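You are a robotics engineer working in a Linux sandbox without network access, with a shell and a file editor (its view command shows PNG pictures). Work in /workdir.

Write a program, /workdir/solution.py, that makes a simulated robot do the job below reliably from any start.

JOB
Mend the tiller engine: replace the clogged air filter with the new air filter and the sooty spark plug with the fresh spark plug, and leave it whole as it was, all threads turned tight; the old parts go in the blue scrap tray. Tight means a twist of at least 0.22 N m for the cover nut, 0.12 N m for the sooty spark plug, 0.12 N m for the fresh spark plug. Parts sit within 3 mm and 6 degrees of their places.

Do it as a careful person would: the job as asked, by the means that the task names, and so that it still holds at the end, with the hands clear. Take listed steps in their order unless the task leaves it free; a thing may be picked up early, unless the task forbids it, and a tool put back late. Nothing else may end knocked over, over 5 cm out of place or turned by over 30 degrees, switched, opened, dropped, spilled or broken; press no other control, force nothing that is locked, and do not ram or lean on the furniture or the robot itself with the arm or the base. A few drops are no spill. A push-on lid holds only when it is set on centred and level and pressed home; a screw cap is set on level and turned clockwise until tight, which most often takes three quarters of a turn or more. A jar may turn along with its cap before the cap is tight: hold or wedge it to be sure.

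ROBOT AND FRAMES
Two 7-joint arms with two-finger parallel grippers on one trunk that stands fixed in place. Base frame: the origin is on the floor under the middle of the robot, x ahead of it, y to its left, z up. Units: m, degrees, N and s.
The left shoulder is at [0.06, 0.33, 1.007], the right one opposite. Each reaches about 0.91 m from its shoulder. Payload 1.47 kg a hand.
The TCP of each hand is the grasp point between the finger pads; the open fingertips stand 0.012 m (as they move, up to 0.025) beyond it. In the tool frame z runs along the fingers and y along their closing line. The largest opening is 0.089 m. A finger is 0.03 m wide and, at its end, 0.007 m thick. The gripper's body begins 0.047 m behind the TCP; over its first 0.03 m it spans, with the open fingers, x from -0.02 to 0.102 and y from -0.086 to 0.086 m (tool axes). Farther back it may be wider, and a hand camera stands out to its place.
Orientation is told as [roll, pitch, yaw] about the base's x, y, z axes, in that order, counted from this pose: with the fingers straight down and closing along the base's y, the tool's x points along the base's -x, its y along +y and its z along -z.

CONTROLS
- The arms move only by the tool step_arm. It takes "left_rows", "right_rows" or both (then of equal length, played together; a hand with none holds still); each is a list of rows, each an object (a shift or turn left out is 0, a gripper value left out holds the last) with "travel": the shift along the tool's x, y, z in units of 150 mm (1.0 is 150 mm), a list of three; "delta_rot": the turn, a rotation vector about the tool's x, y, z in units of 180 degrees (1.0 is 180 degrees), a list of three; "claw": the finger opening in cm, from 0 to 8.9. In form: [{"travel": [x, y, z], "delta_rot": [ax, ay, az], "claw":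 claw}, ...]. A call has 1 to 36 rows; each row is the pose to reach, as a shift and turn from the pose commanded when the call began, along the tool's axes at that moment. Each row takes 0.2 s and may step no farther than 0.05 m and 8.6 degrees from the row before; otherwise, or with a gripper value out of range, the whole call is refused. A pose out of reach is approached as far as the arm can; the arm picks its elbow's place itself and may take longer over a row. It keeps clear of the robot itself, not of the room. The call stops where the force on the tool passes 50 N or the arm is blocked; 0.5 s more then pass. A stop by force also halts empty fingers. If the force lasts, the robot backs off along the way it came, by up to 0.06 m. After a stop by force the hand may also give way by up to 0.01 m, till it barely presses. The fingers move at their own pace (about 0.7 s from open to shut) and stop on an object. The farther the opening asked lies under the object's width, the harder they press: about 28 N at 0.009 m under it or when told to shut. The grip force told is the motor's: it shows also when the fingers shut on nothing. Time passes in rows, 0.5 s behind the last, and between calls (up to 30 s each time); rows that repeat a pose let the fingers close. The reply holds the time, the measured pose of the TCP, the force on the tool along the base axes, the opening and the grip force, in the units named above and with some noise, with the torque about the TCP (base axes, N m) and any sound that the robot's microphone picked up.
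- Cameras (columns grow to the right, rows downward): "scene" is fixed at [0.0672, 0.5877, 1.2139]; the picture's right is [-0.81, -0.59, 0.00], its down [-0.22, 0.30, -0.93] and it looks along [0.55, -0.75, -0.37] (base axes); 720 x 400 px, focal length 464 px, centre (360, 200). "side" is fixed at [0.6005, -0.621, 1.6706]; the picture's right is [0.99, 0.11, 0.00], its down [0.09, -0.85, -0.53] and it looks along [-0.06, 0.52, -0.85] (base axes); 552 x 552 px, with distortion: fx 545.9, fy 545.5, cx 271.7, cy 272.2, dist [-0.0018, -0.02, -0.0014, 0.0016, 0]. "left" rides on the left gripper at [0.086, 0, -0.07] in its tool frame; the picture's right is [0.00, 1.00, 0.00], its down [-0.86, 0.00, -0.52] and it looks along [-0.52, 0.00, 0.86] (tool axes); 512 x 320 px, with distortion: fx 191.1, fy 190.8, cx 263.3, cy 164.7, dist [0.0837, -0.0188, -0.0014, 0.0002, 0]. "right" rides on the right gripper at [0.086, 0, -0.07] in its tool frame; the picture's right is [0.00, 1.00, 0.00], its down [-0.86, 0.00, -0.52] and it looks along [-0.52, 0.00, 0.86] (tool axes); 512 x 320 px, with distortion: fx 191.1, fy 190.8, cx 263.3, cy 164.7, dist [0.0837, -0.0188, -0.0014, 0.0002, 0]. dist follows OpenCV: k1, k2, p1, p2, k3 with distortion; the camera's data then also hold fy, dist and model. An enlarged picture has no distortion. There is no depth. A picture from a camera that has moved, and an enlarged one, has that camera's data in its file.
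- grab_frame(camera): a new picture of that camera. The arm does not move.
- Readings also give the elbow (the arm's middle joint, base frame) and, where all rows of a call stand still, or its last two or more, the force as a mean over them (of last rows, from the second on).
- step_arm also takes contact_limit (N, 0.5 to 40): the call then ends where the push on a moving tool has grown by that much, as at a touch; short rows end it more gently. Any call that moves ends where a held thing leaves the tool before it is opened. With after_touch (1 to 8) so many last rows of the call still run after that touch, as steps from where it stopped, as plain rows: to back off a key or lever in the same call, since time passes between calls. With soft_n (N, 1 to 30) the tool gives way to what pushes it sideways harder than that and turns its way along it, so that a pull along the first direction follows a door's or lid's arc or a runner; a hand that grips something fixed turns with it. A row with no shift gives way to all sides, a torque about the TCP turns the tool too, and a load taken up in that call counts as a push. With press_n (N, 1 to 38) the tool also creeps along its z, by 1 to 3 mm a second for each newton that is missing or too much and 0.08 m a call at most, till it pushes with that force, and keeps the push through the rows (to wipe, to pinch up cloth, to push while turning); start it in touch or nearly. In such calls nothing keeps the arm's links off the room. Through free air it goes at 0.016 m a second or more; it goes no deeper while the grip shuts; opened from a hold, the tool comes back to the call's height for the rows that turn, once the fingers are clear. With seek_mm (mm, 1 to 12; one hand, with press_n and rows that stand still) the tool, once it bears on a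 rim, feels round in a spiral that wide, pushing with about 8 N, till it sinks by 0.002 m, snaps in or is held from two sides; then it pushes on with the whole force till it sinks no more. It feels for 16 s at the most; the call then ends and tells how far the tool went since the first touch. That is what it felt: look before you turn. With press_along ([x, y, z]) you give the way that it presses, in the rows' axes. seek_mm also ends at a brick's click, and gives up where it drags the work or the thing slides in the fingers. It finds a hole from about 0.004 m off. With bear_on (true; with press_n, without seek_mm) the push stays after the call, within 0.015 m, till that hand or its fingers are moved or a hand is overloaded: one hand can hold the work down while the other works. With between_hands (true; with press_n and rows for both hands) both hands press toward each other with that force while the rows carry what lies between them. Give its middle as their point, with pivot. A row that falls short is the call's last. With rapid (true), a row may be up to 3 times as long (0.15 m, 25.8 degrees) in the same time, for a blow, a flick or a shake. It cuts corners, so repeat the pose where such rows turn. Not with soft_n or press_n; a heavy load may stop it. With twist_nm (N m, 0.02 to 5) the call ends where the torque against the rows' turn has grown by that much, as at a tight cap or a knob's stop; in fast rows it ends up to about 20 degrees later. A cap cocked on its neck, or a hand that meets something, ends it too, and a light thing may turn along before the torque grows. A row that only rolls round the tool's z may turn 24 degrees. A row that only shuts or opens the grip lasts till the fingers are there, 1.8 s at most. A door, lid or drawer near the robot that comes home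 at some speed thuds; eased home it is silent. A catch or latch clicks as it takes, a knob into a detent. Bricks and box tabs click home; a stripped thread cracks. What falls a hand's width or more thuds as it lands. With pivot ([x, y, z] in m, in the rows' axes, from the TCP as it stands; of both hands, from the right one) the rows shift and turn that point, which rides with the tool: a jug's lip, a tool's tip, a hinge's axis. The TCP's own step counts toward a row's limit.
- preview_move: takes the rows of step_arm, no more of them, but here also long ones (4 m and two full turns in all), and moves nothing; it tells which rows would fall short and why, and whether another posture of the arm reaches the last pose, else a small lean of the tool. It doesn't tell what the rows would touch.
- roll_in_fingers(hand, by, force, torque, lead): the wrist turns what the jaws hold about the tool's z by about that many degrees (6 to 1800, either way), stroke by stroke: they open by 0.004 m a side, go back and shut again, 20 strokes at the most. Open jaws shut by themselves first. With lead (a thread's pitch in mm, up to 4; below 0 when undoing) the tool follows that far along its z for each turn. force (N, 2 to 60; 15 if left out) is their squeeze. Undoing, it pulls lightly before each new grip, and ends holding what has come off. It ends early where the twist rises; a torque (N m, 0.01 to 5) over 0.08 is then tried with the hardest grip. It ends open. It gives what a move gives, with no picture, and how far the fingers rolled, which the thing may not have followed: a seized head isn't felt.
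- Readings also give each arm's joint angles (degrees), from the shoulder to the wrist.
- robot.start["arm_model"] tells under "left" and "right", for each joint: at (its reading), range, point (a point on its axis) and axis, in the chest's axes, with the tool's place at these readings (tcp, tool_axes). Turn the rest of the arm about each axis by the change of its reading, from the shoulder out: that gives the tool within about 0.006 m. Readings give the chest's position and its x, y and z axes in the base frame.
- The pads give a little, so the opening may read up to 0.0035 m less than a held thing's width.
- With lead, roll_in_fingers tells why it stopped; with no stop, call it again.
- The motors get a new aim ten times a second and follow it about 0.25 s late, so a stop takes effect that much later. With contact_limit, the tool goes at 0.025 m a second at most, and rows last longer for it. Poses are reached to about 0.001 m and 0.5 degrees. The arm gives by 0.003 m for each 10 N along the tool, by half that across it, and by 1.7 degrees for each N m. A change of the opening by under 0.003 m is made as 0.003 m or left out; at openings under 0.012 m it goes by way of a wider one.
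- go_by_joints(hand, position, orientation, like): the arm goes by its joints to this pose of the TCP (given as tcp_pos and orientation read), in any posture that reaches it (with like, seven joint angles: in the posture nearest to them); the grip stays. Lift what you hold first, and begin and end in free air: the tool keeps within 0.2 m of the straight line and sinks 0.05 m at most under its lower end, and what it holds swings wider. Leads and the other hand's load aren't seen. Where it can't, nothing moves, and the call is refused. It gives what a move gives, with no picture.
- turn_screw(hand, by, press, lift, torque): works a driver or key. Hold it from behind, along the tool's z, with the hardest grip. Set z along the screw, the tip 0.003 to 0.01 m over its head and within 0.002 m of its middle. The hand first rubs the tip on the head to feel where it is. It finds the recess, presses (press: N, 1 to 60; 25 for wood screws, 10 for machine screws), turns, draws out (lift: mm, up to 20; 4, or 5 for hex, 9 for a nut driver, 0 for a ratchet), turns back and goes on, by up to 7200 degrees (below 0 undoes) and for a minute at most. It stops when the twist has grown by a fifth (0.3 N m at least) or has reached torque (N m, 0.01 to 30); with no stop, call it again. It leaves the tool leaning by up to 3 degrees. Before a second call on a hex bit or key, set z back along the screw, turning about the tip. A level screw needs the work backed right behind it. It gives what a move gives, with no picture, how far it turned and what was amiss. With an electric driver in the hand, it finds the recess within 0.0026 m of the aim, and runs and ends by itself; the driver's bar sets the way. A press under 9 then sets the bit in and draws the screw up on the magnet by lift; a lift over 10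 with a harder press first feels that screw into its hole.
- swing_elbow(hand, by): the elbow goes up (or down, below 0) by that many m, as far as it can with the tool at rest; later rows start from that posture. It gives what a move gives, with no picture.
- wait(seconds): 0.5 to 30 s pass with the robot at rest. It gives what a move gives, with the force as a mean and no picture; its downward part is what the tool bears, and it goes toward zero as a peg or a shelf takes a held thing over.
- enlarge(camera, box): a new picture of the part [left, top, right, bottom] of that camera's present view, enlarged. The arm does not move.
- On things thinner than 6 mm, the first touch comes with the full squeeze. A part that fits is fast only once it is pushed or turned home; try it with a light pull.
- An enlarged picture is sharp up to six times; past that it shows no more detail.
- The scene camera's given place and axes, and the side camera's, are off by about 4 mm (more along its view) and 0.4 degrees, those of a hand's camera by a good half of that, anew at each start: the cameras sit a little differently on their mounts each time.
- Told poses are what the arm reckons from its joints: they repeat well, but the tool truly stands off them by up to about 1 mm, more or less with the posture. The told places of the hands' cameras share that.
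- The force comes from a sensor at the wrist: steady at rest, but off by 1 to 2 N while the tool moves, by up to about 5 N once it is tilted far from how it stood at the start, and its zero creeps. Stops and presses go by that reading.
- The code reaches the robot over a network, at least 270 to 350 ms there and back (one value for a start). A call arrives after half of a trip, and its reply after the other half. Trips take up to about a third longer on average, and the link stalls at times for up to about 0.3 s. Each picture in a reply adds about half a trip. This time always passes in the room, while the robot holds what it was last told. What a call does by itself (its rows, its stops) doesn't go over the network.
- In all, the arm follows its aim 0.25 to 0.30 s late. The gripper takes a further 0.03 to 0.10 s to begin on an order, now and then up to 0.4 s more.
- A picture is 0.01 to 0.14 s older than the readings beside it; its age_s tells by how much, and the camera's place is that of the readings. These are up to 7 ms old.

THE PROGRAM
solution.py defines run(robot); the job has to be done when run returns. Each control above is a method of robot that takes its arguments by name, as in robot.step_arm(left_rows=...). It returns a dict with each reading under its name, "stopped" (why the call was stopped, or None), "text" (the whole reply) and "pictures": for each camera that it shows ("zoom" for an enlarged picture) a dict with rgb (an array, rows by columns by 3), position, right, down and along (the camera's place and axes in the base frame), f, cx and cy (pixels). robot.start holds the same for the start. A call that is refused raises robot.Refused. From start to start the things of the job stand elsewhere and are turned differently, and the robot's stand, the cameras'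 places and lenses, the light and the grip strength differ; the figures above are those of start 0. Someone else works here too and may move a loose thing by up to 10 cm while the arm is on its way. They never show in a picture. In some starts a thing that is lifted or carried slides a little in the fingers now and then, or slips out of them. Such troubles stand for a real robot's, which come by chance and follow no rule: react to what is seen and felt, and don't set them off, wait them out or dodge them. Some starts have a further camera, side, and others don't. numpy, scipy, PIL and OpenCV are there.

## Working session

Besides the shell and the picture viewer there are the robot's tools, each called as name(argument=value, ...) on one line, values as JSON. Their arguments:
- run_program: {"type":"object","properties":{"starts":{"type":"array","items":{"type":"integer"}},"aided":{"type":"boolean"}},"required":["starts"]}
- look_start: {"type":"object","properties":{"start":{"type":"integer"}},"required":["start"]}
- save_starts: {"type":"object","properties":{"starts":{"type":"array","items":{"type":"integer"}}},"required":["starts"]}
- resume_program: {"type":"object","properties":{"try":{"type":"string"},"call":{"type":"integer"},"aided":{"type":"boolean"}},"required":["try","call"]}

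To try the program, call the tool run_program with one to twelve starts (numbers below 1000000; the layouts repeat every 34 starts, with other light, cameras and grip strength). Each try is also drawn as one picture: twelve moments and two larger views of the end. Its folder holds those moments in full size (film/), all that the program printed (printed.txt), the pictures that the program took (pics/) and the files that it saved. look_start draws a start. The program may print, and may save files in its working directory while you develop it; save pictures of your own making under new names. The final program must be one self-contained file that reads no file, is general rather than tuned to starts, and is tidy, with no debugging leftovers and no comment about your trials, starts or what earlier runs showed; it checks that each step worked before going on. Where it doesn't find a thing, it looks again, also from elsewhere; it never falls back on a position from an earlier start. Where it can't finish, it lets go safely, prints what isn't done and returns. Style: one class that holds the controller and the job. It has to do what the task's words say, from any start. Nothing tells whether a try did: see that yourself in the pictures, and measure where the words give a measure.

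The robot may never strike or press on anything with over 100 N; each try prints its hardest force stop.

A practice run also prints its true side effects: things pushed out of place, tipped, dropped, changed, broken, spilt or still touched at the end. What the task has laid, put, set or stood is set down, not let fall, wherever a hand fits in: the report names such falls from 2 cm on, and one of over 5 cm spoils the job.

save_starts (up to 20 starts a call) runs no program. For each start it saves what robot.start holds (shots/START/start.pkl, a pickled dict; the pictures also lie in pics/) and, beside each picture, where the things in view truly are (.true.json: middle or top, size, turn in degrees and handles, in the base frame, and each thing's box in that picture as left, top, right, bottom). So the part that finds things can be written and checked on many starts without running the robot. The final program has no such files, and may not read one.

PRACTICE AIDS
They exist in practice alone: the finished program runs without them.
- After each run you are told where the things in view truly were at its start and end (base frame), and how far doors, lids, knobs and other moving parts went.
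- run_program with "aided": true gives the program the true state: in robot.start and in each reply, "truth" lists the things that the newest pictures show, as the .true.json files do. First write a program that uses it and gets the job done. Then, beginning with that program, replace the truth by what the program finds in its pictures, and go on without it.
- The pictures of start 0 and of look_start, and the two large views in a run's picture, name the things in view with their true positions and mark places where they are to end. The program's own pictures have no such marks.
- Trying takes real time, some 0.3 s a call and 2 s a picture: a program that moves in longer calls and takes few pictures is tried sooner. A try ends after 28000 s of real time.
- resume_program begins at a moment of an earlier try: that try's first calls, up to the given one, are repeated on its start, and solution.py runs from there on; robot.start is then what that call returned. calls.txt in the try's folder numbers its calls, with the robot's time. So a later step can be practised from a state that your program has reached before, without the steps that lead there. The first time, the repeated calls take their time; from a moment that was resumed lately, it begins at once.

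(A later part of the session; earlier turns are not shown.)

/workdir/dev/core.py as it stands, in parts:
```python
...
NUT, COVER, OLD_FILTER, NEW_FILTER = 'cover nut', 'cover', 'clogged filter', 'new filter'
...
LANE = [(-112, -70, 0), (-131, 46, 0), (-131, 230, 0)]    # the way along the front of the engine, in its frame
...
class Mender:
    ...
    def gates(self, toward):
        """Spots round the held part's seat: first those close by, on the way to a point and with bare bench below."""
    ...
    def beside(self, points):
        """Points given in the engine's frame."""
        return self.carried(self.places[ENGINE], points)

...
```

```bash
cd /workdir/dev; cat job.py; cat build.py
```

```text
    # ------------------------------------------------------------------ finding

    def look(self):
        """A new picture from the hand's camera."""
        if self.reading['time_s'] > PATIENCE:
            raise RuntimeError('the job takes too long')
        picture = self.robot.grab_frame(camera=self.hand)['pictures'][self.hand]
        self.balance(picture)
        return picture

    def examine(self, picture, name, guess):
        """The score and pose of a thing near a guess, from an enlargement of the present view."""
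        middle, size = self.middle(name, guess), np.array(picture['rgb'].shape[1::-1])
        radius = np.ptp(self.cloud(name), axis=0).max() / 2 + 22
        depth = max((middle - self.camera(picture)) @ picture['along'], 50)
        half = size * np.clip(radius * picture['f'] / depth / size[1], 1 / 12, 0.49)
        centre = np.clip(self.project(picture, middle), half, size - half)
        box = np.int32([centre - half, centre + half]).ravel().tolist()
        enlarged = self.robot.enlarge(camera=self.hand, box=box)['pictures']['zoom']
        others = self.rests(name, middle) if name in RESTS and middle[2] < self.bench + 43 else []
        guesses = [guess, *(pose for pose in others if pose[2, 2] * guess[2, 2] < 0.99)]
        found = [self.recognise(enlarged, name, self.headings(name, pose), 18) for pose in guesses]
        self.log('   rests', [(round(other[0], 2), *self.lean(other[1]).round().astype(int).tolist()) for other in found])
        return max(found, key=lambda match: match[0] + 0.08 * (match[1][:3, 2] @ guess[:3, 2] > 0.85))

    def confirm(self, picture, name, guesses, doubt=1.0):
        """Note a thing's place if it is seen near any of some guesses; more doubt asks for a better match."""
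        best, place = doubt * SURE[name], None
        for guess in guesses:
            score, pose = self.examine(picture, name, guess)
            if name == NEW_PLUG and pose[2, 2] > 0.9 and pose[2, 3] > self.bench + 5:
                score += 0.3    # end on in a hole, little of its white shows
            if score > best and self.over_bench(self.middle(name, pose)):
                best, place = score, pose
            if best > 2 * SURE[name]:
                break
        if place is not None:
            self.places[name] = place
            if name in ROUND and self.on_seat(name):
                self.places[name] = self.seat(name)
            elif name == NEW_PLUG and self.apart(place, self.socket())[0] < 8 and place[2, 2] > 0.9:
                place[:3, 3] = self.socket()[:3, 3]
        return place is not None

    def spot(self, name, guesses=(), doubt=1.35):
        """Look for a thing near some guesses and all over the bench in view; tell whether it is found."""
        picture = self.look()
        spots = self.beside(np.mgrid[-150:411:80, -420:461:80, :1].reshape(3, -1).T)
        likely = [pose for score, pose in self.candidates(picture, name, spots, 80) if score > SURE[name] / 2]
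        return self.confirm(picture, name, [*guesses, *likely], doubt)

    def viewpoint(self, camera, pitch):
        """The hand's pose that has the camera look down from a point."""
        return self.drawn_in(self.frame(camera, self.bearing(camera), pitch) @ inv(self.frame(CAMERA)))

    def viewpoints(self, near):
        return [self.viewpoint(np.append(near[:2], self.bench) + offset, pitch) for offset, pitch in VIEWS]

    def search(self, name, near, guesses=()):
        """Look for a thing from one viewpoint after the other, starting over a likely spot."""
        self.places.pop(name, None)
        self.claw = self.claw if self.held else 89
        for doubt, view in itertools.product((1.35, 1.05), self.viewpoints(near)):
            poses = self.route(view)
            if poses:
                if max(self.apart(view, self.pose())) > 3:
                    self.follow(poses)
                if self.spot(name, guesses, doubt):
                    return
        if name != LEAFLET:
            raise RuntimeError(f'the {name} is nowhere to be seen')

    def locate(self, name):
        """See where exactly a thing is; search for it if it is not where it was."""
        place = self.places[name]
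        if not self.confirm(self.look(), name, [place]):
            self.search(name, self.middle(name, place), [place])

    def inspect(self, name, turns):
        """See a thing that stays put from close above, with the wrist at the first of some turns that will do."""
        spot = self.places[name][:3, 3] + (0, 0, HOLDS.get(name, [24])[0] + HOVER)
        for turn in turns:
            pose = self.frame(spot, self.bearing(spot) + turn)
            poses = self.within_reach(pose, 160) and self.route(pose)
            if poses:
                self.follow(poses)
                picture = self.look()
                if self.confirm(picture, name, [self.places[name]]):
                    return picture
        raise RuntimeError(f'the {name} is not to be seen from close by')

    def recover(self, name):
        """Find a part that has slipped from the fingers: on the bench, or where it was being put or taken."""
        last = self.pose() @ self.in_hand
        self.log('DROP', name, last[:3, 3])
        sockets = [self.seat(name), *[self.socket()] * (name in PLUGS)]
        self.slide(self.raised(self.pose(), HOVER))
        near = [socket for socket in sockets if name in ROUND or norm((socket - last)[:2, 3]) < 25]
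        self.search(name, last[:3, 3], near)

    def sight_engine(self, picture):
        """The score and pose of the best match for the engine in a picture of the bench."""
        self.balance(picture)
        spots = np.mgrid[450:851:100, -500:501:100, self.bench:self.bench + 1].reshape(3, -1).T
        found = [self.recognise(picture, ENGINE, self.headings(ENGINE, pose), 20)
                 for _, pose in self.candidates(picture, ENGINE, spots, 100)[:1]]
        return found[0] if found else (0, None)

    def find_engine(self):
        """Find the engine in the first pictures, or else from farther out."""
        found = []
        for self.hand in ('left', 'right'):
            found.append(self.sight_engine(self.robot.start['pictures'][self.hand]))
        for self.hand, out in itertools.product(('right', 'left'), (0, 1, -1)):
            if max(score for score, _ in found) < SURE[ENGINE]:
                home = self.pose()
                self.slide(self.viewpoint(self.shoulder() + (480, 150 * out, 200), -30))
                found.append(self.sight_engine(self.look()))
                self.slide(home)
        score, pose = max(found, key=lambda match: match[0])
        if score < SURE[ENGINE]:
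            raise RuntimeError('the engine is nowhere to be seen')
        self.places[ENGINE] = pose

    def gauge_engine(self):
        """Look down on the engine for its place, and take the bench's height from its size in the picture."""
        self.travel(self.viewpoint(self.beside((x, 160, 420)), -30) for x in (-20, -80, 40))
        picture = self.look()
        _, pose = self.recognise(picture, ENGINE, self.headings(ENGINE, self.places[ENGINE]), 60)
        sight = self.middle(ENGINE, pose) - self.camera(picture)
        guesses = [self.frame(sight * rise / sight[2]) @ pose for rise in range(-80, 81, 20)]
        score, self.places[ENGINE] = self.recognise(picture, ENGINE, guesses, 12)
        if score < SURE[ENGINE]:
            raise RuntimeError('the engine is not where it seemed to be')
        self.bench = self.places[ENGINE][2, 3]
        self.places.update({name: self.seat(name) for name in (COVER, NUT, OLD_PLUG)})

    def calibrate(self):
        """See the nut from opposite sides and touch the cover beside it: that tells how the camera truly sits."""
        self.claw, sightings = HOLDS[NUT][2], []
        for turn in (180 - WRIST_TURN, -WRIST_TURN):
            picture = self.inspect(NUT, turn + np.array([0, 10, 20]))
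            sightings.append((picture, self.middle(NUT, self.places[NUT])))
        nut = np.mean([seen for _, seen in sightings], 0)
        self.places[NUT][:2, 3] = nut[:2]
        grasp = self.turned_grasp(NUT, -1)
        self.travel([self.backed(grasp, 40)])
        self.settle(self.backed(grasp, 40))
        if not self.land(grasp, 30):
            raise RuntimeError('the cover is not felt where it is seen')
        rise = self.pose()[2, 3] - self.places[NUT][2, 3]
        self.withdraw()
        nut[2] += rise
        for picture, seen in sightings:
            true, seen = (np.array([nut, seen]) - self.camera(picture)) @ self.view_axes(picture).T
            self.mount += (true - seen * true[2] / seen[2]) / 2
        shift = self.frame(nut - self.middle(NUT, self.seat(NUT)))
        self.log('calibrated', rise, self.mount, shift[:3, 3])
        self.places[NUT][:2, 3] = self.seat(NUT)[:2, 3]
        self.places = {name: shift @ place for name, place in self.places.items()}
        self.bench += rise

    def choose_hand(self):
        """Work with the hand that reaches both ends of the engine best; put the other aside."""
        spots = [self.raised(self.seat(COVER), 145), self.raised(self.seat(OLD_PLUG), 65)]
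        front = self.frame(self.beside(WORKPLACE))

        def merit(hand):
            return min(-10, *(self.stretch(spot, hand)[0] for spot in spots)), self.stretch(front, hand)[0]

        for self.hand, aside in zip(sorted(('left', 'right'), key=merit), (True, False)):
            side = 1 if self.hand == 'left' else -1
            self.roll(-side * self.reading[self.hand + '_joint angles'][6])
            if aside:
                self.slide(self.frame(self.shoulder() + (240, 120 * side, 120), 27 * side))

    def survey(self):
        """Find everything on the bench."""
        self.find_engine()
        self.choose_hand()
        self.gauge_engine()
        for name in [name for name in (LEAFLET, TRAY) if not self.spot(name)]:
            self.search(name, self.beside((100, 120, 0)))
        self.calibrate()
        for name in (BLOCK, NEW_FILTER, NEW_PLUG):
            self.search(name, self.beside(WORKPLACE))

    # ------------------------------------------------------------------ the job

    def remove(self, name):
        """Take a part off the engine and end holding it."""
        if name not in ROUND:
            self.unscrew(name)
        else:
            self.take(name)
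            self.slide(self.raised(self.pose(), SEATS[name][1] + SPARE), 12)
        if name != OLD_PLUG:
            self.carry_low(self.pose(), self.gates(self.beside(LANE[0] if name == OLD_FILTER else (0, -220, 0))))

    def put_aside(self, name):
        if self.on_seat(name):
            self.remove(name)
            self.park()
            self.locate(name)
        return not self.on_seat(name)

    def scrap(self, name):
        self.places.setdefault(name, self.seat(name))
        if not self.in_tray(name):
            self.remove(name) if self.on_seat(name) else self.take(name)
            if self.pose()[1, 3] < self.seat(OLD_PLUG)[1, 3] - 30:
                self.pass_engine(LANE)
            self.lay_in_tray()
            self.locate(name)
        return self.in_tray(name)

    def fit(self, name):
        """Bring a part into the hand so that it hangs straight, and put it on the engine."""
        if name == NEW_PLUG and self.places[name][2, 2] < 0.9:
            self.claw = 60
            self.inspect(BLOCK, (0, 45, -45, 90, -90))
        for _ in range(9):
            self.remove(name) if self.on_seat(name) else self.take(name)
            if self.in_hand[2, 2] > 0.995 and self.gripped_square(name):
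                break
            if name == NEW_PLUG and self.by_waist():
                self.stand_in_block()
            elif name == NEW_PLUG and self.width() > 40:
                self.drag()
            else:
                self.park()
        else:
            raise RuntimeError(f'the {name} cannot be taken upright')
        if not (self.screw_in() if name in TIGHT else self.slip_on()):
            self.park()
        return self.on_seat(name)

    def do(self, step, name):
        """Do a step until it has worked; a part that slips from the fingers is found again."""
        for _ in range(5):
            try:
                if step(name):
                    return
            except InterruptedError:
                self.recover(name)
        raise RuntimeError(f'the {name} does not get to its place')

    def attempt(self, step, name):
        """Tell whether a step got done; an old part that is off the engine but astray does not hold up the rest."""
        try:
            self.do(step, name)
        except RuntimeError as trouble:
            if name not in SCRAP or self.held or name in self.places and self.on_seat(name):
                raise
            self.log('FAILED', trouble)
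            print(f'Going on, though {trouble}.')
            return False
        return True

    def rest(self):
        """Take the hand clear of the work."""
        self.claw = 89
        self.travel(self.viewpoints(self.beside((0, 160, 0))))

    def give_up(self):
        """Leave what is held on its thread or on the bench, and take the hand clear."""
        if self.held and self.held in TIGHT and self.apart(self.pose() @ self.in_hand, self.seat(self.held))[0] < 9:
            self.release(HOLDS[self.held][2])
        if self.held:
            self.park()
        if ENGINE in self.places:
            self.rest()

    def work(self):
        """Do the whole job, or tell what is left of it."""
        steps = [(self.put_aside, NUT), (self.put_aside, COVER), (self.scrap, OLD_FILTER), (self.fit, NEW_FILTER),
                 (self.fit, COVER), (self.fit, NUT), (self.scrap, OLD_PLUG), (self.fit, NEW_PLUG)]
        troubles = (RuntimeError, InterruptedError, self.robot.Refused)
        try:
            self.survey()
            for step in steps.copy():
                if self.attempt(*step):
                    steps.remove(step)
            self.rest()
        except troubles as trouble:
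            self.log('FAILED', trouble)
            print(f'Stopped: {trouble}.')
            try:
                self.give_up()
            except troubles as trouble:
                print(f'The hand is not clear: {trouble}.')
        undone = [f"Not done: {step.__name__.replace('_', ' ')} the {name}." for step, name in steps]
        print('\n'.join(undone) or 'The engine is mended.')
import sys,re
d='/workdir/dev/'
s=''.join(open(d+f).read() for f in ('core.py','eye.py','job.py'))
if sys.argv[1]=='final':
    s=''.join(l for l in s.splitlines(True) if not re.match(r'\s*(self\.log\(|self\.parts = )',l))
    s+='\n\ndef run(robot):\n    Mender(robot).work()\n'
else:
    s+=open(d+'devrun.py').read()+(open(d+sys.argv[2]).read() if len(sys.argv)>2 else 'def MAIN(m): m.work()\n')
open('/workdir/solution.py','w').write(s)
compile(s,'solution.py','exec'); print(len(s.splitlines()),'lines')
```

```bash
cd /workdir/dev; cat eye.py; cat t18.py; cat m_slip.py m_slip2.py
```

```text
    # ------------------------------------------------------------------ seeing

    @staticmethod
    def camera(picture):
        return 1000 * np.array(picture['position'])

    @staticmethod
    def view_axes(picture):
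        return np.array([picture['right'], picture['down'], picture['along']])

    def project(self, picture, points):
        """Where points show in a picture."""
        seen = (points - self.camera(picture)) @ self.view_axes(picture).T - self.mount
        flat = seen[..., :2] / np.maximum(seen[..., 2:], 0.3 * norm(seen[..., :2], axis=-1, keepdims=True) + 1)
        if picture.get('dist') is not None:
            square = np.minimum((flat ** 2).sum(-1, keepdims=True), 2.5)
            flat = flat * (1 + picture['dist'][0] * square + picture['dist'][1] * square ** 2)
        return flat * (picture['f'], picture.get('fy') or picture['f']) + (picture['cx'], picture['cy'])

    @staticmethod
    def corners(kind, low, high):
        """The corners of a solid; a cylinder has many."""
        if kind == 'box':
            return np.array(list(itertools.product(*zip(low, high))), float)
        if kind == 'wing':
            unit = [(out * np.sign(low[0]), side, up) for out, up in WING for side in (-1, 1)]
        else:
            angles = np.radians(np.arange(0, 360, 60 if kind == 'hex' else 12))
            unit = [(np.cos(angle), np.sin(angle), end) for angle in angles for end in (-1, 1)]
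        return (np.roll(unit, kind == 'x', 1) * np.subtract(high, low) + np.add(low, high)) / 2

    def outlines(self, picture, solids, pose):
        """Solids with their outlines, from the farthest to the nearest."""
        bodies = [(solid, self.carried(pose, self.corners(solid[0], *solid[2:]))) for solid in solids]
        bodies.sort(key=lambda body: -norm(body[1].mean(0) - self.camera(picture)))
        return [(solid, cv2.convexHull(np.float32(self.project(picture, points)))[:, 0]) for solid, points in bodies]

    def in_view(self, picture, sought=None, above=0):
        """The part of a picture that is filled neither by the hand nor by other things above a height."""
        fingers = [('box', None, np.subtract(low, 2) * (1, side, 1), np.add(high, 2) * (1, side, 1))
                   for low, high in self.finger(self.width()) for side in (-1, 1)]
        things = [(SHAPES[name], place) for name, place in self.places.items() if name != sought]
        if self.held:
            things.append((SHAPES[self.held], self.pose() @ self.in_hand))
        mask = np.ones(picture['rgb'].shape[:2], np.float32)
        for solids, pose in [(fingers, self.pose()), *things]:
            for kind, _, low, high in solids:
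                points = self.carried(pose, self.corners(kind, low, high))
                ahead = points[(points - self.camera(picture)) @ picture['along'] > 0]
                if len(ahead) and points[:, 2].max() > above:
                    cv2.fillConvexPoly(mask, cv2.convexHull(np.int32(self.project(picture, ahead))), 0)
        return cv2.erode(mask, np.ones((3, 3)))

    def balance(self, picture):
        """Take the grey of the bench from a whole picture."""
        pixels = picture['rgb'][self.in_view(picture) > 0]
        self.grey = np.median(pixels[pixels.mean(1) >= np.percentile(pixels.mean(1), 45)], 0)

    def study(self, picture, name, pose):
        """Maps of a picture: how well each pixel suits the colours of a thing, and how the edges run."""
        middle = self.middle(name, pose)
        shown = self.in_view(picture, name, middle[2])
        logs = np.float32(np.log((picture['rgb'] + 8.0) / (self.grey + 8)))
        logs = cv2.GaussianBlur(logs, (0, 0), 0.8)
        light, red, blue = logs.mean(2), logs[..., 0] - logs[..., 1], logs[..., 2] - logs[..., 1]
        bench = np.float32(shown * (np.hypot(red, blue) < 0.08) * (np.abs(light) < 0.7) + 1e-4)
        span = (int(70 * picture['f'] / norm(middle - self.camera(picture))) | 1,) * 2
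        lighter = light - cv2.blur(light * bench, span) / cv2.blur(bench, span)
        features = dict(light=light, red=red, blue=blue, lighter=lighter)
        maps = {}
        for colour in {solid[1] for solid in SHAPES[name]} - {None}:
            tested, weight = TELLTALE.get(colour, (colour, 1))
            inside = [np.minimum(features[key] - low, high - features[key]) / SOFTNESS[key]
                      for key, (low, high) in COLOURS[tested].items()]
            maps[colour] = shown * np.clip(weight * np.min(inside, 0), -abs(weight), 1)
        across, down = (cv2.Sobel(logs, -1, *order, scale=1 / 8) for order in ((1, 0), (0, 1)))
        edges = np.dstack([(across ** 2 - down ** 2).sum(2), 2 * (across * down).sum(2)])
        maps['edges'] = edges * (shown / ((across ** 2 + down ** 2).sum(2) + 0.002))[..., None]
        return maps

    def sketch(self, picture, name, pose):
        """Draw a thing as the picture would show it: a layer for each map, and the corner of the drawing."""
        outlines = self.outlines(picture, SHAPES[name], pose)
        points = np.clip(np.vstack([outline for _, outline in outlines]), -60, np.add(picture['rgb'].shape[1::-1], 60))
        corner = np.floor(points.min(0)) - 1
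        size = np.int32(points.max(0) - corner + 2)[::-1]
        colours, labels, edges = [None, None], np.zeros(size, np.uint8), np.zeros((*size, 2), np.float32)
        for (kind, colour, _, _), outline in outlines:
            colours += [colour] * (colour not in colours)
            fixed = np.int32(16 * (outline - corner))
            cv2.fillConvexPoly(labels, fixed, colours.index(colour, 1), shift=4)
            cv2.fillConvexPoly(edges, fixed, (0, 0), shift=4)
            run = np.roll(outline, 1, 0) - outline
            angles = 2 * np.arctan2(run[:, 1], run[:, 0], dtype=float) if kind != 'patch' else ()
            for start, end, angle in zip(fixed.tolist(), np.roll(fixed, 1, 0).tolist(), angles):
                cv2.line(edges, start, end, (-np.cos(angle), -np.sin(angle)), shift=4)
        layers = {colour: np.float32((labels == index) / max(np.count_nonzero(labels), 1))
                  for index, colour in enumerate(colours) if colour}
        layers['edges'] = np.float32(2 * edges / max(np.count_nonzero(edges.any(2)), 1))
        return layers, corner

    def match(self, picture, maps, name, pose, radius):
        """Shift a thing over the bench, by up to a radius, to where it suits the maps best; return score and pose."""
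        layers, corner = self.sketch(picture, name, pose)
        pixels = self.project(picture, self.middle(name, pose) + np.eye(3) * (1, 1, 0))
        slope = (pixels[:2] - pixels[2]).T
        margin = np.int32(np.minimum(radius * np.abs(slope).sum(1), 150)) + 1
        size = layers['edges'].shape[1::-1] + 2 * margin
        crop = np.column_stack([np.eye(2), margin - corner])
        windows = {key: cv2.warpAffine(maps[key], crop, size, flags=cv2.INTER_NEAREST) for key in layers}
        scores = sum(cv2.matchTemplate(windows[key], layer, cv2.TM_CCORR) for key, layer in layers.items())
        _, score, _, peak = cv2.minMaxLoc(cv2.GaussianBlur(scores, (0, 0), 1))
        return score, self.frame(np.append(np.linalg.lstsq(slope, peak - margin, rcond=None)[0], 0)) @ pose

    def middle(self, name, pose):
        corners = np.vstack([solid[2:] for solid in SHAPES[name]])
        return self.carried(pose, (corners.min(0) + corners.max(0)) / 2)

    def turned(self, name, pose, angle):
        """A pose turned about the upright through the thing's middle."""
        middle = self.middle(name, pose)
        return self.frame(middle, angle) @ self.frame(-middle) @ pose

    def recognise(self, picture, name, guesses, radius):
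        """The score and pose of the best match near any of some guesses."""
        maps = self.study(picture, name, guesses[0])

        def best(poses, within):
            return max((self.match(picture, maps, name, pose, within) for pose in poses), key=lambda found: found[0])

        score, pose = best(guesses, radius)
        for step in (6, 3, 1.5, 0.7):
            angles = (0,) if name in ROUND and abs(pose[2, 2]) > 0.9 else (0, -step, step)
            score, pose = best([self.turned(name, pose, angle) for angle in angles], 2 * step + 2)
        return score, pose

    def headings(self, name, pose):
        """A standing pose turned in all the ways that look different, a lying one through a quarter turn."""
        angles = TURNS[name] if abs(pose[2, 2]) > 0.8 else (-30, 0, 30) if name in ROUND else range(-45, 45, 15)
        return [self.turned(name, pose, angle) for angle in angles]

    def resting_pose(self, name, spot, tilt, heading, spin=0):
        """How a thing rests on the bench at some tilt, with its middle over a spot."""
        pose = self.frame(heading=heading, pitch=27 * (name == LEAFLET), roll=tilt) @ self.frame(heading=spin)
        foot = min(self.carried(pose, self.corners(kind, low, high))[:, 2].min() for kind, _, low, high in SHAPES[name])
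        return self.frame(np.append((spot - self.middle(name, pose))[:2], self.bench - foot)) @ pose

    def rests(self, name, spot):
        """The ways in which a thing can stand or lie at a spot, the lying ones for each quarter turn."""
        return [self.resting_pose(name, spot, tilt, heading, spin)
                for tilt in RESTS.get(name, [0]) for heading in range(0, 360, 90 if tilt % 180 else 360)
                for spin in ((-22, 22) if (name, tilt) == (NUT, 90) else (0,))]

    def settled(self, name, pose):
        """How a part comes to rest when it is let go in a pose."""
        tilt, way = self.lean(pose)
        rest = self.nearest_rest(name, tilt)
        return self.resting_pose(name, self.middle(name, pose), rest, way + 90 if rest else self.heading(pose))

    def candidates(self, picture, name, spots, spacing):
        """The scores and poses of the likeliest matches of a thing near some spots of the bench."""
        pixels = self.project(picture, spots)
        shown = ((pixels > 0) & (pixels < picture['rgb'].shape[1::-1])).all(1)
        poses = [pose for spot in spots[shown] for pose in self.rests(name, spot)]
        maps = poses and self.study(picture, name, poses[len(poses) // 2])
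        found = [self.match(picture, maps, name, turned, 0.6 * spacing)
                 for pose in poses for turned in self.headings(name, pose)]
        distinct = []
        for score, pose in sorted(found, key=lambda match: -match[0]):
            middle = self.middle(name, pose)
            if len(distinct) < 4 and all(norm(middle - self.middle(name, other)) > 25 for _, other in distinct):
                distinct += [(score, pose)] * bool(name == ENGINE or self.over_bench(middle))
        return distinct
from t17 import *
import io,contextlib
for d in sorted(glob.glob('/workdir/runs/03[56]_*'))[int(sys.argv[1])::2]:
    run=os.path.basename(d); L=looks(run); out=io.StringIO()
    with contextlib.redirect_stdout(out):
        l=[l for l in L if l['name']==OLD_FILTER][0]; m=mk(l); m.reading={'chest position':[0,0,1.007]}
        g=m.backed(l['hand'],-HOVER); m.held=OLD_FILTER; m.in_hand=inv(g)@m.places.pop(OLD_FILTER); sim(m,m.raised(g,87),55)
        m.carry_low(m.pose(), m.gates(m.beside(LANE[0]))); m.pass_engine(LANE)
        ls=[l for l in L if l['name']==NEW_PLUG and l['pose'][2,2]>0.9 and l['pose'][2,3]>750]
        if ls:
            print('|'); l=ls[0]; m=mk(l); m.reading={'chest position':[0,0,1.007]}
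            g=m.backed(l['hand'],-HOVER); m.held=NEW_PLUG; m.in_hand=inv(g)@m.places.pop(NEW_PLUG); sim(m,g,21); m.over_seat((WRIST_TURN,120,90,60))
    import re
    print(run[9:],re.sub(r'\s+',' ',re.sub(r'leg to|\.0?| len \S+ rows \d+|top','',out.getvalue())).replace(' 40]',']').replace('[ ','['))
def MAIN(m):
    import random
    rng = random.Random(int(m.robot.start['pictures']['right']['rgb'].sum()))
    armed = {'n': 0}
    follow = Dev.follow
    def slipping(s, poses):
        if s.held and armed['n'] > 0:
            last = s.pose()
            for k, pose in enumerate(poses[:34]):
                armed['left'] -= s.apart(last, pose)[0]; last = pose
                if armed['left'] < 0:
                    armed['n'] -= 1; armed['left'] = rng.uniform(30, 1100)
                    rows = s.rows(poses[:k + 1])
                    for row in rows[s.hand + '_rows'][k:]: row['claw'] = min(s.width() + 12, 89) / 10
                    s.reading = s.robot.step_arm(**rows); name, s.held = s.held, None
                    s.claw = rows[s.hand + '_rows'][-1]['claw'] * 10
                    raise InterruptedError(name)
        follow(s, poses)
    Dev.follow = slipping
    do = Dev.do
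    def armed_do(s, step, name):
        armed.update(n=1, left=rng.uniform(30, 480) + (rng.random() < 0.5) * 500 * (name == NEW_PLUG))
        try: do(s, step, name)
        finally: armed['n'] = 0
    Dev.do = armed_do
    m.work()
def MAIN(m):
    import random
    rng = random.Random(int(m.robot.start['pictures']['right']['rgb'].sum()))
    armed = {'n': 0}
    follow = Dev.follow
    def slipping(s, poses):
        if s.held and armed['n'] > 0:
            last = s.pose()
            for k, pose in enumerate(poses[:34]):
                armed['left'] -= s.apart(last, pose)[0]; last = pose
                if armed['left'] < 0:
                    armed['n'] -= 1; armed['left'] = rng.uniform(30, 1100)
                    rows = s.rows(poses[:k + 1])
                    for row in rows[s.hand + '_rows'][k:]: row['claw'] = min(s.width() + 12, 89) / 10
                    s.reading = s.robot.step_arm(**rows); name, s.held = s.held, None
                    s.claw = rows[s.hand + '_rows'][-1]['claw'] * 10
                    raise InterruptedError(name)
        follow(s, poses)
    Dev.follow = slipping
    do = Dev.do
    def armed_do(s, step, name):
        armed.update(n=1 + (name == NEW_PLUG), left=rng.uniform(30, 480) + (rng.random() < 0.5) * 500 * (name == NEW_PLUG))
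        try: do(s, step, name)
        finally: armed['n'] = 0
    Dev.do = armed_do
    m.survey()
    for step, name in ((m.scrap, OLD_PLUG), (m.fit, NEW_PLUG), (m.put_aside, NUT), (m.fit, NUT)):
        try: m.do(step, name)
        except RuntimeError as e:
            m.log('FAILED', e); print(name, e)
            if m.held: m.give_up()
            if name in (OLD_PLUG,): m.places.pop(name, None)
```

```bash
cd /workdir/dev; diff core_036.py core.py; diff job_036.py job.py; diff eye_036.py eye.py; cat t17.py
```

```text
127c127
< LANE = [(-125, -70, 0), (-125, 230, 0)]  # the way round the front of the engine, in its frame
---
> LANE = [(-112, -70, 0), (-131, 46, 0), (-131, 230, 0)]    # the way along the front of the engine, in its frame
504,505c504,506
<             if -62 < pitch < 46 and self.nearest_rest(name, rest + short) == rest:
<                 pose = self.resting(name, self.frame(pitch=pitch) @ in_hand, np.zeros(3))
---
>             pitched = self.frame(pitch=pitch) @ in_hand
>             if -62 < pitch < 46 and self.nearest_rest(name, self.lean(pitched)[0]) == rest:
>                 pose = self.resting(name, pitched, np.zeros(3))
526a528,537
>     def rough_grasps(self, name, place):
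>         """Ways to take a small part from any side, good enough to get it out of a corner."""
>         points = self.carried(place, self.cloud(name))
>         floor, top = points[:, 2].min(), points[:, 2].max()
>         for height, heading in itertools.product((floor + 2, max(floor + 7, top - 20)), range(0, 360, 15)):
>             across = np.ptp(points[points[:, 2] > height] @ self.frame(heading=heading)[:3, 1])
>             for pitch in (0, -15, 15, -30, 30, -46, 46, -58) if across < 42 else ():
>                 pose = self.leaning(np.append(points.mean(0)[:2], height), heading, pitch)
>                 yield abs(pitch) + across + 2 * height, pose, 4 * round(across / 4) + 10
> 
534,538c545,552
<             options = list(self.standing_grasps(name, place))
<             return itertools.chain(self.free_poses(options, [name], 6), self.free_poses(options, [name], 2))
<         righting = () if name in SCRAP else self.righting_grasps(name, place)
<         shifting = self.shifting_grasps(place) if name in PLUGS else self.fallen_grasps(name, place, False)
<         return itertools.chain(self.free_poses(righting, [name], 3, 175), self.free_poses(shifting, [name], 2))
---
>             for margin in (6, 2):
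>                 yield from self.free_poses(self.standing_grasps(name, place), [name], margin)
>         else:
>             if name not in SCRAP:
>                 yield from self.free_poses(self.righting_grasps(name, place), [name], 3, 175)
>             shifting = self.shifting_grasps(place) if name in PLUGS else self.fallen_grasps(name, place, False)
>             yield from self.free_poses(shifting, [name], 2)
>         yield from self.free_poses(self.rough_grasps(name, place), [name], 2)
602c616,617
<                 arrived = self.land(grasp, 6, self.backed) and (inv(grasp) @ self.pose())[2, 3] < 5
---
>                 self.land(grasp, 6, self.backed)
>                 arrived = (inv(grasp) @ self.pose())[2, 3] < 5
645,648c660,664
<     def pass_engine(self):
<         """Carry the held part low round the front of the engine, the camera ahead."""
<         for spot in self.beside(LANE):
<             self.carry_low(self.frame(heading=90 - self.heading(self.pose())) @ self.pose(), [spot])
---
>     def pass_engine(self, lane):
>         """Carry the held part low along the front of the engine, the camera ahead."""
>         for spot in self.beside(lane):
>             if self.pose()[1, 3] < spot[1] + 20:
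>                 self.carry_low(self.frame(heading=90 - self.heading(self.pose())) @ self.pose(), [spot])
663c679
<         points = np.linspace(one, other, 12) * (1, 1, 0) + (0, 0, self.bench + 15)
---
>         points = [(x, y, self.bench + height) for x, y, _ in np.linspace(one, other, 12) for height in (15, 90)]
865a882,883
>         if self.held == NEW_PLUG:
>             self.pass_engine(LANE[:1])
199c199
<             self.carry_low(self.pose(), self.gates(self.beside((0, -220, 0))))
---
>             self.carry_low(self.pose(), self.gates(self.beside(LANE[0] if name == OLD_FILTER else (0, -220, 0))))
212,213c212,213
<             if self.pose()[1, 3] < self.places[ENGINE][1, 3]:
<                 self.pass_engine()
---
>             if self.pose()[1, 3] < self.seat(OLD_PLUG)[1, 3] - 30:
>                 self.pass_engine(LANE)
from lk import *
class Rb:
    def preview_move(s,**k): return {'text':'every row is in reach'}
def sim(m,hand,w):
    st={'p':hand}; m.pose=lambda:st['p']; m.width=lambda:w; m.robot=Rb(); m.claw=0; E=inv(m.places[ENGINE])
    def follow(poses):
        P=np.array([(E@p@m.in_hand)[:3,3] for p in [st['p'],*poses]]); st['p']=poses[-1]
        print('   leg to',P[-1].round(),'top',P[:,2].max().round(),'len',norm(np.diff(P,axis=0),axis=1).sum().round(),'rows',len(poses))
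    m.follow=follow
if __name__=='__main__':
  for run in ('036_start136','036_start133','036_start128','036_start132','034_start107','036_start129'):
    l=[l for l in looks(run) if l['name']==NEW_PLUG and l['pose'][2,2]>0.9 and l['pose'][2,3]>750][0]; m=mk(l); m.reading={'chest position':[0,0,1.007]}
    g=m.backed(l['hand'],-HOVER); m.held=NEW_PLUG; m.in_hand=inv(g)@m.places.pop(NEW_PLUG); sim(m,g,21); print(run, m.stretch(g)[1].round())
    m.over_seat((WRIST_TURN,120,90,60))
  for run in ('036_start136','036_start133','036_start128','036_start132','034_start107','036_start129'):
    l=[l for l in looks(run) if l['name']==OLD_FILTER][0]; m=mk(l); m.reading={'chest position':[0,0,1.007]}
    g=m.backed(l['hand'],-HOVER); m.held=OLD_FILTER; m.in_hand=inv(g)@m.places.pop(OLD_FILTER); sim(m,m.raised(g,87),55); print(run)
    m.carry_low(m.pose(), m.gates(m.beside((0, -220, 0)))); m.pass_engine()
```

```bash
cd /workdir/dev; python - <<'E'
s=open('core.py').read()
s=s.replace("LANE = [(-112, -70, 0), (-131, 46, 0), (-131, 230, 0)]    # the way along the front of the engine, in its frame","LANE = [(-112, -70, 0), (-125, 230, 0)]    # the way along the front of the engine, in its frame")
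open('core.py','w').write(s)
s=open('job.py').read()
s=s.replace("self.gates(self.beside(LANE[0] if name == OLD_FILTER else (0, -220, 0)))","self.gates(self.beside((0, -220, 0)))")
open('job.py','w').write(s)
s=open('t18.py').read()
s=s.replace("m.gates(m.beside(LANE[0]))","m.gates(m.beside((0,-220,0)))")
open('t18.py','w').write(s)
E
python build.py dev; (OMP_NUM_THREADS=1 python t18.py 0 > /tmp/a0 2>&1 & OMP_NUM_THREADS=1 python t18.py 1 > /tmp/a1 2>&1; wait); cat /tmp/a0 /tmp/a1 | sort
```

```text
1511 lines
116  [28 -98] 204 [-112 -70] 90 [-125 230] 140 | [-112 -70] 90 [-128 45] 65 [1 120 145] 145 
117  [25 -99] 204 [-112 -70] 90 [-125 230] 140 | [-112 -70] 115 [-130 46] 65 [1 120 145] 145 
118  [-1 -101] 204 [-112 -70] 90 [-125 230] 140 | [-112 -70] 90 [-129 48] 65 [2 121 145] 145 
119  [25 -99] 204 [-112 -70] 90 [-125 230] 140 | [-112 -70] 90 [-130 46] 65 [1 119 145] 145 
120  [-0 -102] 204 [-125 230] 190 | [-112 -70] 90 [-130 45] 65 [-0 120 145] 145 
121  [118 -71] 204 [-125 230] 215 | [-112 -70] 115 [-130 46] 65 [1 120 145] 145 
122  [-1 -101] 204 [-112 -70] 90 [-125 230] 140 | [-112 -70] 115 [-129 48] 65 [2 121 145] 145 
123  [26 -99] 204 [-112 -70] 90 [-125 230] 140 
124  [26 -99] 204 [-112 -70] 90 [-125 230] 140 | [-112 -70] 90 [-129 47] 65 [2 120 145] 145 
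125  [50 -89] 204 [-112 -70] 115 [-125 230] 140 | [-112 -70] 90 [-130 47] 65 [1 120 145] 145 
126  [24 -98] 204 [-112 -70] 90 [-125 230] 140 | [-112 -70] 115 [-130 47] 65 [1 121 145] 145 
127  [50 -90] 204 [-112 -70] 115 [-125 230] 140 | [-112 -70] 115 [-129 46] 65 [2 119 145] 145 
128  [122 -35] 204 [-125 230] 215 | [-112 -70] 115 [-128 47] 65 [2 120 145] 145 
129  [55 -100] 204 [-112 -70] 90 [-125 230] 140 | [-112 -70] 115 [-130 46] 65 [1 120 145] 145 
130  [55 -100] 204 [-125 230] 190 | [-112 -70] 90 [-130 47] 65 [1 120 145] 145 
131  [-1 -102] 204 [-112 -70] 65 [-125 230] 140 | [-112 -70] 115 [-129 46] 65 [2 120 145] 145 
132  [-1 -101] 204 [-112 -70] 90 [-125 230] 140 | [-112 -70] 90 [-129 47] 65 [1 121 145] 145 
133  [110 -30] 204 [-125 230] 215 | [-112 -70] 115 [-129 48] 65 [2 121 145] 145 
134  [-1 -102] 204 [-112 -70] 90 [-125 230] 140 | [-112 -70] 115 [-129 46] 65 [2 119 145] 145 
135  [24 -99] 204 [-112 -70] 90 [-125 230] 140 | [-112 -70] 90 [-128 49] 65 [4 120 145] 145 
136  [25 -100] 204 [-112 -70] 90 [-125 230] 140 | [-112 -70] 90 [-129 46] 65 [2 119 145] 145 
137  [125 -2] 204 [-125 230] 215 | [-112 -70] 90 [-130 46] 65 [1 120 145] 145 
138  [25 -98] 204 [-112 -70] 90 [-125 230] 140 | [-112 -70] 90 [-129 47] 65 [2 121 145] 145 
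139  [25 -98] 204 [-112 -70] 90 [-125 230] 140 | [-112 -70] 90 [-129 48] 65 [2 121 145] 145 
```

```bash
cd /workdir/dev; python build.py final; awk 'length>120' ../solution.py; grep -n "self.log\|self.parts" ../solution.py; cp ../solution.py final_037.py; cp core.py core_037.py; cp job.py job_037.py; cp eye.py eye_037.py
```

```text
1442 lines
```

run_program(starts=[140,141,142,143,144,145,146,147,148,149,150,151])

```text
start 140: the program ran to its end; ended at 923 s after 519 calls; force stops 0; side effects: none; picture: runs/037_start140/film.png
truly, at the start (base frame, m): new air filter middle [0.74, -0.059, 0.764], turned 98.0 degrees; air cleaner cover middle [0.6, -0.032, 0.865], turned -90.0 degrees; fresh spark plug middle [0.709, -0.237, 0.749], turned -163.0 degrees; cover nut middle [0.6, -0.032, 0.909], turned -90.0 degrees; sooty spark plug middle [0.6, 0.088, 0.895], turned -90.0 degrees; blue scrap tray top [0.61, 0.32, 0.744], turned -90.0 degrees
truly, at the end (base frame, m): new air filter middle [0.599, -0.032, 0.856], turned 112.0 degrees; air cleaner cover middle [0.599, -0.032, 0.865], turned -90.0 degrees; fresh spark plug middle [0.6, 0.088, 0.895], turned 7.0 degrees; cover nut middle [0.6, -0.032, 0.909], turned -103.0 degrees; clogged air filter middle [0.627, 0.262, 0.768], turned -100.0 degrees; sooty spark plug middle [0.573, 0.321, 0.753], turned 155.0 degrees; blue scrap tray top [0.61, 0.32, 0.744], turned -90.0 degrees; scrap tray middle [0.61, 0.32, 0.755], turned -90.0 degrees
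The engine is mended.

start 141: the program ran to its end; ended at 903 s after 496 calls; force stops 0; side effects: none; picture: runs/037_start141/film.png
truly, at the start (base frame, m): new air filter middle [0.569, -0.28, 0.764], turned -43.0 degrees; air cleaner cover middle [0.7, -0.232, 0.865], turned -90.0 degrees; fresh spark plug middle [0.711, -0.316, 0.749], turned -14.0 degrees; cover nut middle [0.7, -0.232, 0.909], turned -90.0 degrees; sooty spark plug middle [0.7, -0.112, 0.895], turned -90.0 degrees; blue scrap tray top [0.71, 0.12, 0.744], turned -90.0 degrees
truly, at the end (base frame, m): new air filter middle [0.7, -0.232, 0.856], turned -40.0 degrees; air cleaner cover middle [0.699, -0.232, 0.865], turned -90.0 degrees; fresh spark plug middle [0.7, -0.112, 0.895], turned -72.0 degrees; cover nut middle [0.7, -0.232, 0.909], turned 65.0 degrees; clogged air filter middle [0.726, 0.061, 0.768], turned -56.0 degrees; sooty spark plug middle [0.679, 0.097, 0.753], turned -70.0 degrees; blue scrap tray top [0.71, 0.12, 0.744], turned -90.0 degrees; scrap tray middle [0.71, 0.12, 0.755], turned -90.0 degrees; leaflet middle [0.987, -0.107, 0.873], turned -107.0 degrees
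The engine is mended.

start 142: the program ran to its end; ended at 903 s after 516 calls; force stops 0; side effects: none; picture: runs/037_start142/film.png
truly, at the start (base frame, m): new air filter middle [0.738, -0.168, 0.764], turned 12.0 degrees; air cleaner cover middle [0.6, -0.132, 0.865], turned -90.0 degrees; fresh spark plug middle [0.549, -0.311, 0.749], turned 100.0 degrees; cover nut middle [0.6, -0.132, 0.909], turned -90.0 degrees; sooty spark plug middle [0.6, -0.012, 0.895], turned -90.0 degrees; blue scrap tray top [0.61, 0.22, 0.744], turned -90.0 degrees
truly, at the end (base frame, m): new air filter middle [0.601, -0.132, 0.856], turned 19.0 degrees; air cleaner cover middle [0.6, -0.133, 0.865], turned -90.0 degrees; fresh spark plug middle [0.6, -0.012, 0.895], turned -60.0 degrees; cover nut middle [0.6, -0.132, 0.909], turned -106.0 degrees; clogged air filter middle [0.641, 0.169, 0.768], turned -57.0 degrees; sooty spark plug middle [0.584, 0.221, 0.753], turned 123.0 degrees; blue scrap tray top [0.61, 0.22, 0.744], turned -90.0 degrees; scrap tray middle [0.61, 0.22, 0.755], turned -90.0 degrees
The engine is mended.

start 143: the program ran to its end; ended at 1080 s after 597 calls; force stops 0; side effects: none; picture: runs/037_start143/film.png
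truly, at the start (base frame, m): new air filter middle [0.646, -0.163, 0.764], turned 65.0 degrees; air cleaner cover middle [0.6, -0.032, 0.865], turned -90.0 degrees; fresh spark plug middle [0.682, -0.086, 0.749], turned -62.0 degrees; cover nut middle [0.6, -0.032, 0.909], turned -90.0 degrees; sooty spark plug middle [0.6, 0.088, 0.895], turned -90.0 degrees; blue scrap tray top [0.61, 0.32, 0.744], turned -90.0 degrees
truly, at the end (base frame, m): new air filter middle [0.601, -0.032, 0.856], turned 88.0 degrees; air cleaner cover middle [0.601, -0.032, 0.865], turned -96.0 degrees; fresh spark plug middle [0.6, 0.088, 0.895], turned -29.0 degrees; cover nut middle [0.6, -0.032, 0.909], turned -99.0 degrees; clogged air filter middle [0.626, 0.259, 0.768], turned -104.0 degrees; sooty spark plug middle [0.579, 0.312, 0.753], turned -58.0 degrees; blue scrap tray top [0.61, 0.32, 0.744], turned -90.0 degrees; scrap tray middle [0.61, 0.32, 0.755], turned -90.0 degrees
The engine is mended.

start 144: the program ran to its end; ended at 930 s after 499 calls; force stops 0; side effects: none; picture: runs/037_start144/film.png
truly, at the start (base frame, m): new air filter middle [0.766, -0.09, 0.764], turned -17.0 degrees; air cleaner cover middle [0.6, -0.032, 0.865], turned -90.0 degrees; fresh spark plug middle [0.478, -0.197, 0.749], turned -136.0 degrees; cover nut middle [0.6, -0.032, 0.909], turned -90.0 degrees; sooty spark plug middle [0.6, 0.088, 0.895], turned -90.0 degrees; blue scrap tray top [0.61, 0.32, 0.744], turned -90.0 degrees; scrap tray middle [0.61, 0.32, 0.755], turned -90.0 degrees
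truly, at the end (base frame, m): new air filter middle [0.601, -0.032, 0.856], turned -2.0 degrees; air cleaner cover middle [0.6, -0.032, 0.865], turned -90.0 degrees; fresh spark plug middle [0.6, 0.088, 0.895], turned -53.0 degrees; cover nut middle [0.6, -0.032, 0.909], turned -101.0 degrees; clogged air filter middle [0.646, 0.264, 0.768], turned -101.0 degrees; sooty spark plug middle [0.591, 0.305, 0.753], turned -83.0 degrees; blue scrap tray top [0.61, 0.32, 0.744], turned -90.0 degrees; scrap tray middle [0.61, 0.32, 0.755], turned -90.0 degrees
The engine is mended.

start 145: the program ran to its end; ended at 879 s after 495 calls; force stops 0; side effects: none; picture: runs/037_start145/film.png
truly, at the start (base frame, m): new air filter middle [0.657, -0.174, 0.764], turned -148.0 degrees; air cleaner cover middle [0.6, -0.032, 0.865], turned -90.0 degrees; fresh spark plug middle [0.447, -0.149, 0.749], turned -110.0 degrees; cover nut middle [0.6, -0.032, 0.909], turned -90.0 degrees; sooty spark plug middle [0.6, 0.088, 0.895], turned -90.0 degrees; blue scrap tray top [0.61, 0.32, 0.744], turned -90.0 degrees
truly, at the end (base frame, m): new air filter middle [0.6, -0.031, 0.856], turned -133.0 degrees; air cleaner cover middle [0.6, -0.033, 0.865], turned -90.0 degrees; fresh spark plug middle [0.6, 0.088, 0.895], turned -51.0 degrees; cover nut middle [0.6, -0.032, 0.909], turned -99.0 degrees; clogged air filter middle [0.63, 0.258, 0.768], turned -106.0 degrees; sooty spark plug middle [0.583, 0.312, 0.753], turned -60.0 degrees; blue scrap tray top [0.61, 0.32, 0.744], turned -90.0 degrees; scrap tray middle [0.61, 0.32, 0.755], turned -90.0 degrees; leaflet middle [0.879, 0.024, 0.873], turned -75.0 degrees
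The engine is mended.

start 146: the program ran to its end; ended at 896 s after 494 calls; force stops 0; side effects: none; picture: runs/037_start146/film.png
truly, at the start (base frame, m): new air filter middle [0.638, -0.231, 0.764], turned -66.0 degrees; air cleaner cover middle [0.6, -0.132, 0.865], turned -90.0 degrees; fresh spark plug middle [0.472, -0.241, 0.749], turned -20.0 degrees; cover nut middle [0.6, -0.132, 0.909], turned -90.0 degrees; sooty spark plug middle [0.6, -0.012, 0.895], turned -90.0 degrees; blue scrap tray top [0.61, 0.22, 0.744], turned -90.0 degrees
truly, at the end (base frame, m): new air filter middle [0.6, -0.132, 0.856], turned -56.0 degrees; air cleaner cover middle [0.599, -0.132, 0.865], turned -90.0 degrees; fresh spark plug middle [0.6, -0.012, 0.895], turned -60.0 degrees; cover nut middle [0.6, -0.132, 0.909], turned -108.0 degrees; clogged air filter middle [0.642, 0.162, 0.768], turned -58.0 degrees; sooty spark plug middle [0.588, 0.203, 0.753], turned -91.0 degrees; blue scrap tray top [0.61, 0.22, 0.744], turned -90.0 degrees; scrap tray middle [0.61, 0.22, 0.755], turned -90.0 degrees; leaflet middle [0.886, -0.037, 0.873], turned -81.0 degrees
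The engine is mended.

start 147: the program ran to its end; ended at 898 s after 484 calls; force stops 0; side effects: none; picture: runs/037_start147/film.png
truly, at the start (base frame, m): new air filter middle [0.768, -0.177, 0.764], turned -127.0 degrees; air cleaner cover middle [0.6, -0.032, 0.865], turned -90.0 degrees; fresh spark plug middle [0.633, -0.223, 0.749], turned -137.0 degrees; cover nut middle [0.6, -0.032, 0.909], turned -90.0 degrees; sooty spark plug middle [0.6, 0.088, 0.895], turned -90.0 degrees; blue scrap tray top [0.61, 0.32, 0.744], turned -90.0 degrees
truly, at the end (base frame, m): new air filter middle [0.601, -0.032, 0.856], turned -112.0 degrees; air cleaner cover middle [0.6, -0.032, 0.865], turned -90.0 degrees; fresh spark plug middle [0.6, 0.088, 0.895], turned -52.0 degrees; cover nut middle [0.6, -0.032, 0.909], turned -101.0 degrees; clogged air filter middle [0.628, 0.259, 0.768], turned -103.0 degrees; sooty spark plug middle [0.584, 0.311, 0.753], turned -57.0 degrees; blue scrap tray top [0.61, 0.32, 0.744], turned -90.0 degrees; leaflet middle [0.828, 0.187, 0.873], turned -92.0 degrees; scrap tray middle [0.61, 0.32, 0.755], turned -90.0 degrees
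The engine is mended.

start 148: the program ran to its end; ended at 881 s after 513 calls; force stops 0; side effects: none; picture: runs/037_start148/film.png
truly, at the start (base frame, m): new air filter middle [0.622, -0.331, 0.764], turned -66.0 degrees; air cleaner cover middle [0.6, -0.082, 0.865], turned -90.0 degrees; fresh spark plug middle [0.473, -0.07, 0.749], turned -168.0 degrees; cover nut middle [0.6, -0.082, 0.909], turned -90.0 degrees; sooty spark plug middle [0.6, 0.038, 0.895], turned -90.0 degrees; blue scrap tray top [0.61, 0.27, 0.744], turned -90.0 degrees
truly, at the end (base frame, m): new air filter middle [0.601, -0.083, 0.856], turned -41.0 degrees; air cleaner cover middle [0.601, -0.082, 0.865], turned -90.0 degrees; fresh spark plug middle [0.6, 0.038, 0.895], turned -55.0 degrees; cover nut middle [0.6, -0.082, 0.909], turned -102.0 degrees; clogged air filter middle [0.641, 0.212, 0.768], turned -88.0 degrees; sooty spark plug middle [0.583, 0.262, 0.753], turned 127.0 degrees; blue scrap tray top [0.61, 0.27, 0.744], turned -90.0 degrees; scrap tray middle [0.61, 0.27, 0.755], turned -90.0 degrees
The engine is mended.

start 149: the program ran to its end; ended at 889 s after 502 calls; force stops 0; side effects: none; picture: runs/037_start149/film.png
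truly, at the start (base frame, m): new air filter middle [0.481, -0.059, 0.764], turned 71.0 degrees; air cleaner cover middle [0.6, -0.032, 0.865], turned -90.0 degrees; fresh spark plug middle [0.534, -0.211, 0.749], turned -109.0 degrees; cover nut middle [0.6, -0.032, 0.909], turned -90.0 degrees; sooty spark plug middle [0.6, 0.088, 0.895], turned -90.0 degrees; blue scrap tray top [0.61, 0.32, 0.744], turned -90.0 degrees
truly, at the end (base frame, m): new air filter middle [0.601, -0.032, 0.856], turned 67.0 degrees; air cleaner cover middle [0.599, -0.032, 0.865], turned -90.0 degrees; fresh spark plug middle [0.6, 0.088, 0.895], turned -52.0 degrees; cover nut middle [0.6, -0.032, 0.909], turned -98.0 degrees; clogged air filter middle [0.628, 0.259, 0.768], turned -99.0 degrees; sooty spark plug middle [0.581, 0.312, 0.753], turned -57.0 degrees; blue scrap tray top [0.61, 0.32, 0.744], turned -90.0 degrees; scrap tray middle [0.61, 0.32, 0.755], turned -90.0 degrees; leaflet middle [0.903, -0.01, 0.873], turned -77.0 degrees
The engine is mended.

start 150: the program ran to its end; ended at 941 s after 524 calls; force stops 0; side effects: none; picture: runs/037_start150/film.png
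truly, at the start (base frame, m): new air filter middle [0.711, -0.16, 0.764], turned -54.0 degrees; air cleaner cover middle [0.6, -0.032, 0.865], turned -90.0 degrees; fresh spark plug middle [0.524, -0.209, 0.749], turned -157.0 degrees; cover nut middle [0.6, -0.032, 0.909], turned -90.0 degrees; sooty spark plug middle [0.6, 0.088, 0.895], turned -90.0 degrees; blue scrap tray top [0.61, 0.32, 0.744], turned -90.0 degrees
truly, at the end (base frame, m): new air filter middle [0.6, -0.033, 0.856], turned -40.0 degrees; air cleaner cover middle [0.6, -0.032, 0.865], turned -90.0 degrees; fresh spark plug middle [0.6, 0.088, 0.895], turned -52.0 degrees; cover nut middle [0.6, -0.032, 0.909], turned -97.0 degrees; clogged air filter middle [0.647, 0.272, 0.768], turned -100.0 degrees; sooty spark plug middle [0.575, 0.311, 0.753], turned 155.0 degrees; blue scrap tray top [0.61, 0.32, 0.744], turned -90.0 degrees; scrap tray middle [0.61, 0.32, 0.755], turned -90.0 degrees; leaflet middle [0.896, 0.033, 0.873], turned -90.0 degrees
The engine is mended.

start 151: the program ran to its end; ended at 957 s after 540 calls; force stops 0; side effects: none; picture: runs/037_start151/film.png
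truly, at the start (base frame, m): new air filter middle [0.733, -0.224, 0.764], turned -171.0 degrees; air cleaner cover middle [0.6, -0.132, 0.865], turned -90.0 degrees; fresh spark plug middle [0.699, -0.31, 0.749], turned -160.0 degrees; cover nut middle [0.6, -0.132, 0.909], turned -90.0 degrees; sooty spark plug middle [0.6, -0.012, 0.895], turned -90.0 degrees; blue scrap tray top [0.61, 0.22, 0.744], turned -90.0 degrees
truly, at the end (base frame, m): new air filter middle [0.6, -0.132, 0.856], turned -160.0 degrees; air cleaner cover middle [0.6, -0.133, 0.865], turned -30.0 degrees; fresh spark plug middle [0.6, -0.012, 0.895], turned -59.0 degrees; cover nut middle [0.6, -0.132, 0.909], turned -105.0 degrees; clogged air filter middle [0.644, 0.17, 0.768], turned -57.0 degrees; sooty spark plug middle [0.589, 0.211, 0.753], turned -92.0 degrees; blue scrap tray top [0.61, 0.22, 0.744], turned -90.0 degrees; scrap tray middle [0.61, 0.22, 0.755], turned -90.0 degrees; leaflet middle [0.864, 0.077, 0.873], turned -106.0 degrees
The engine is mended.
```

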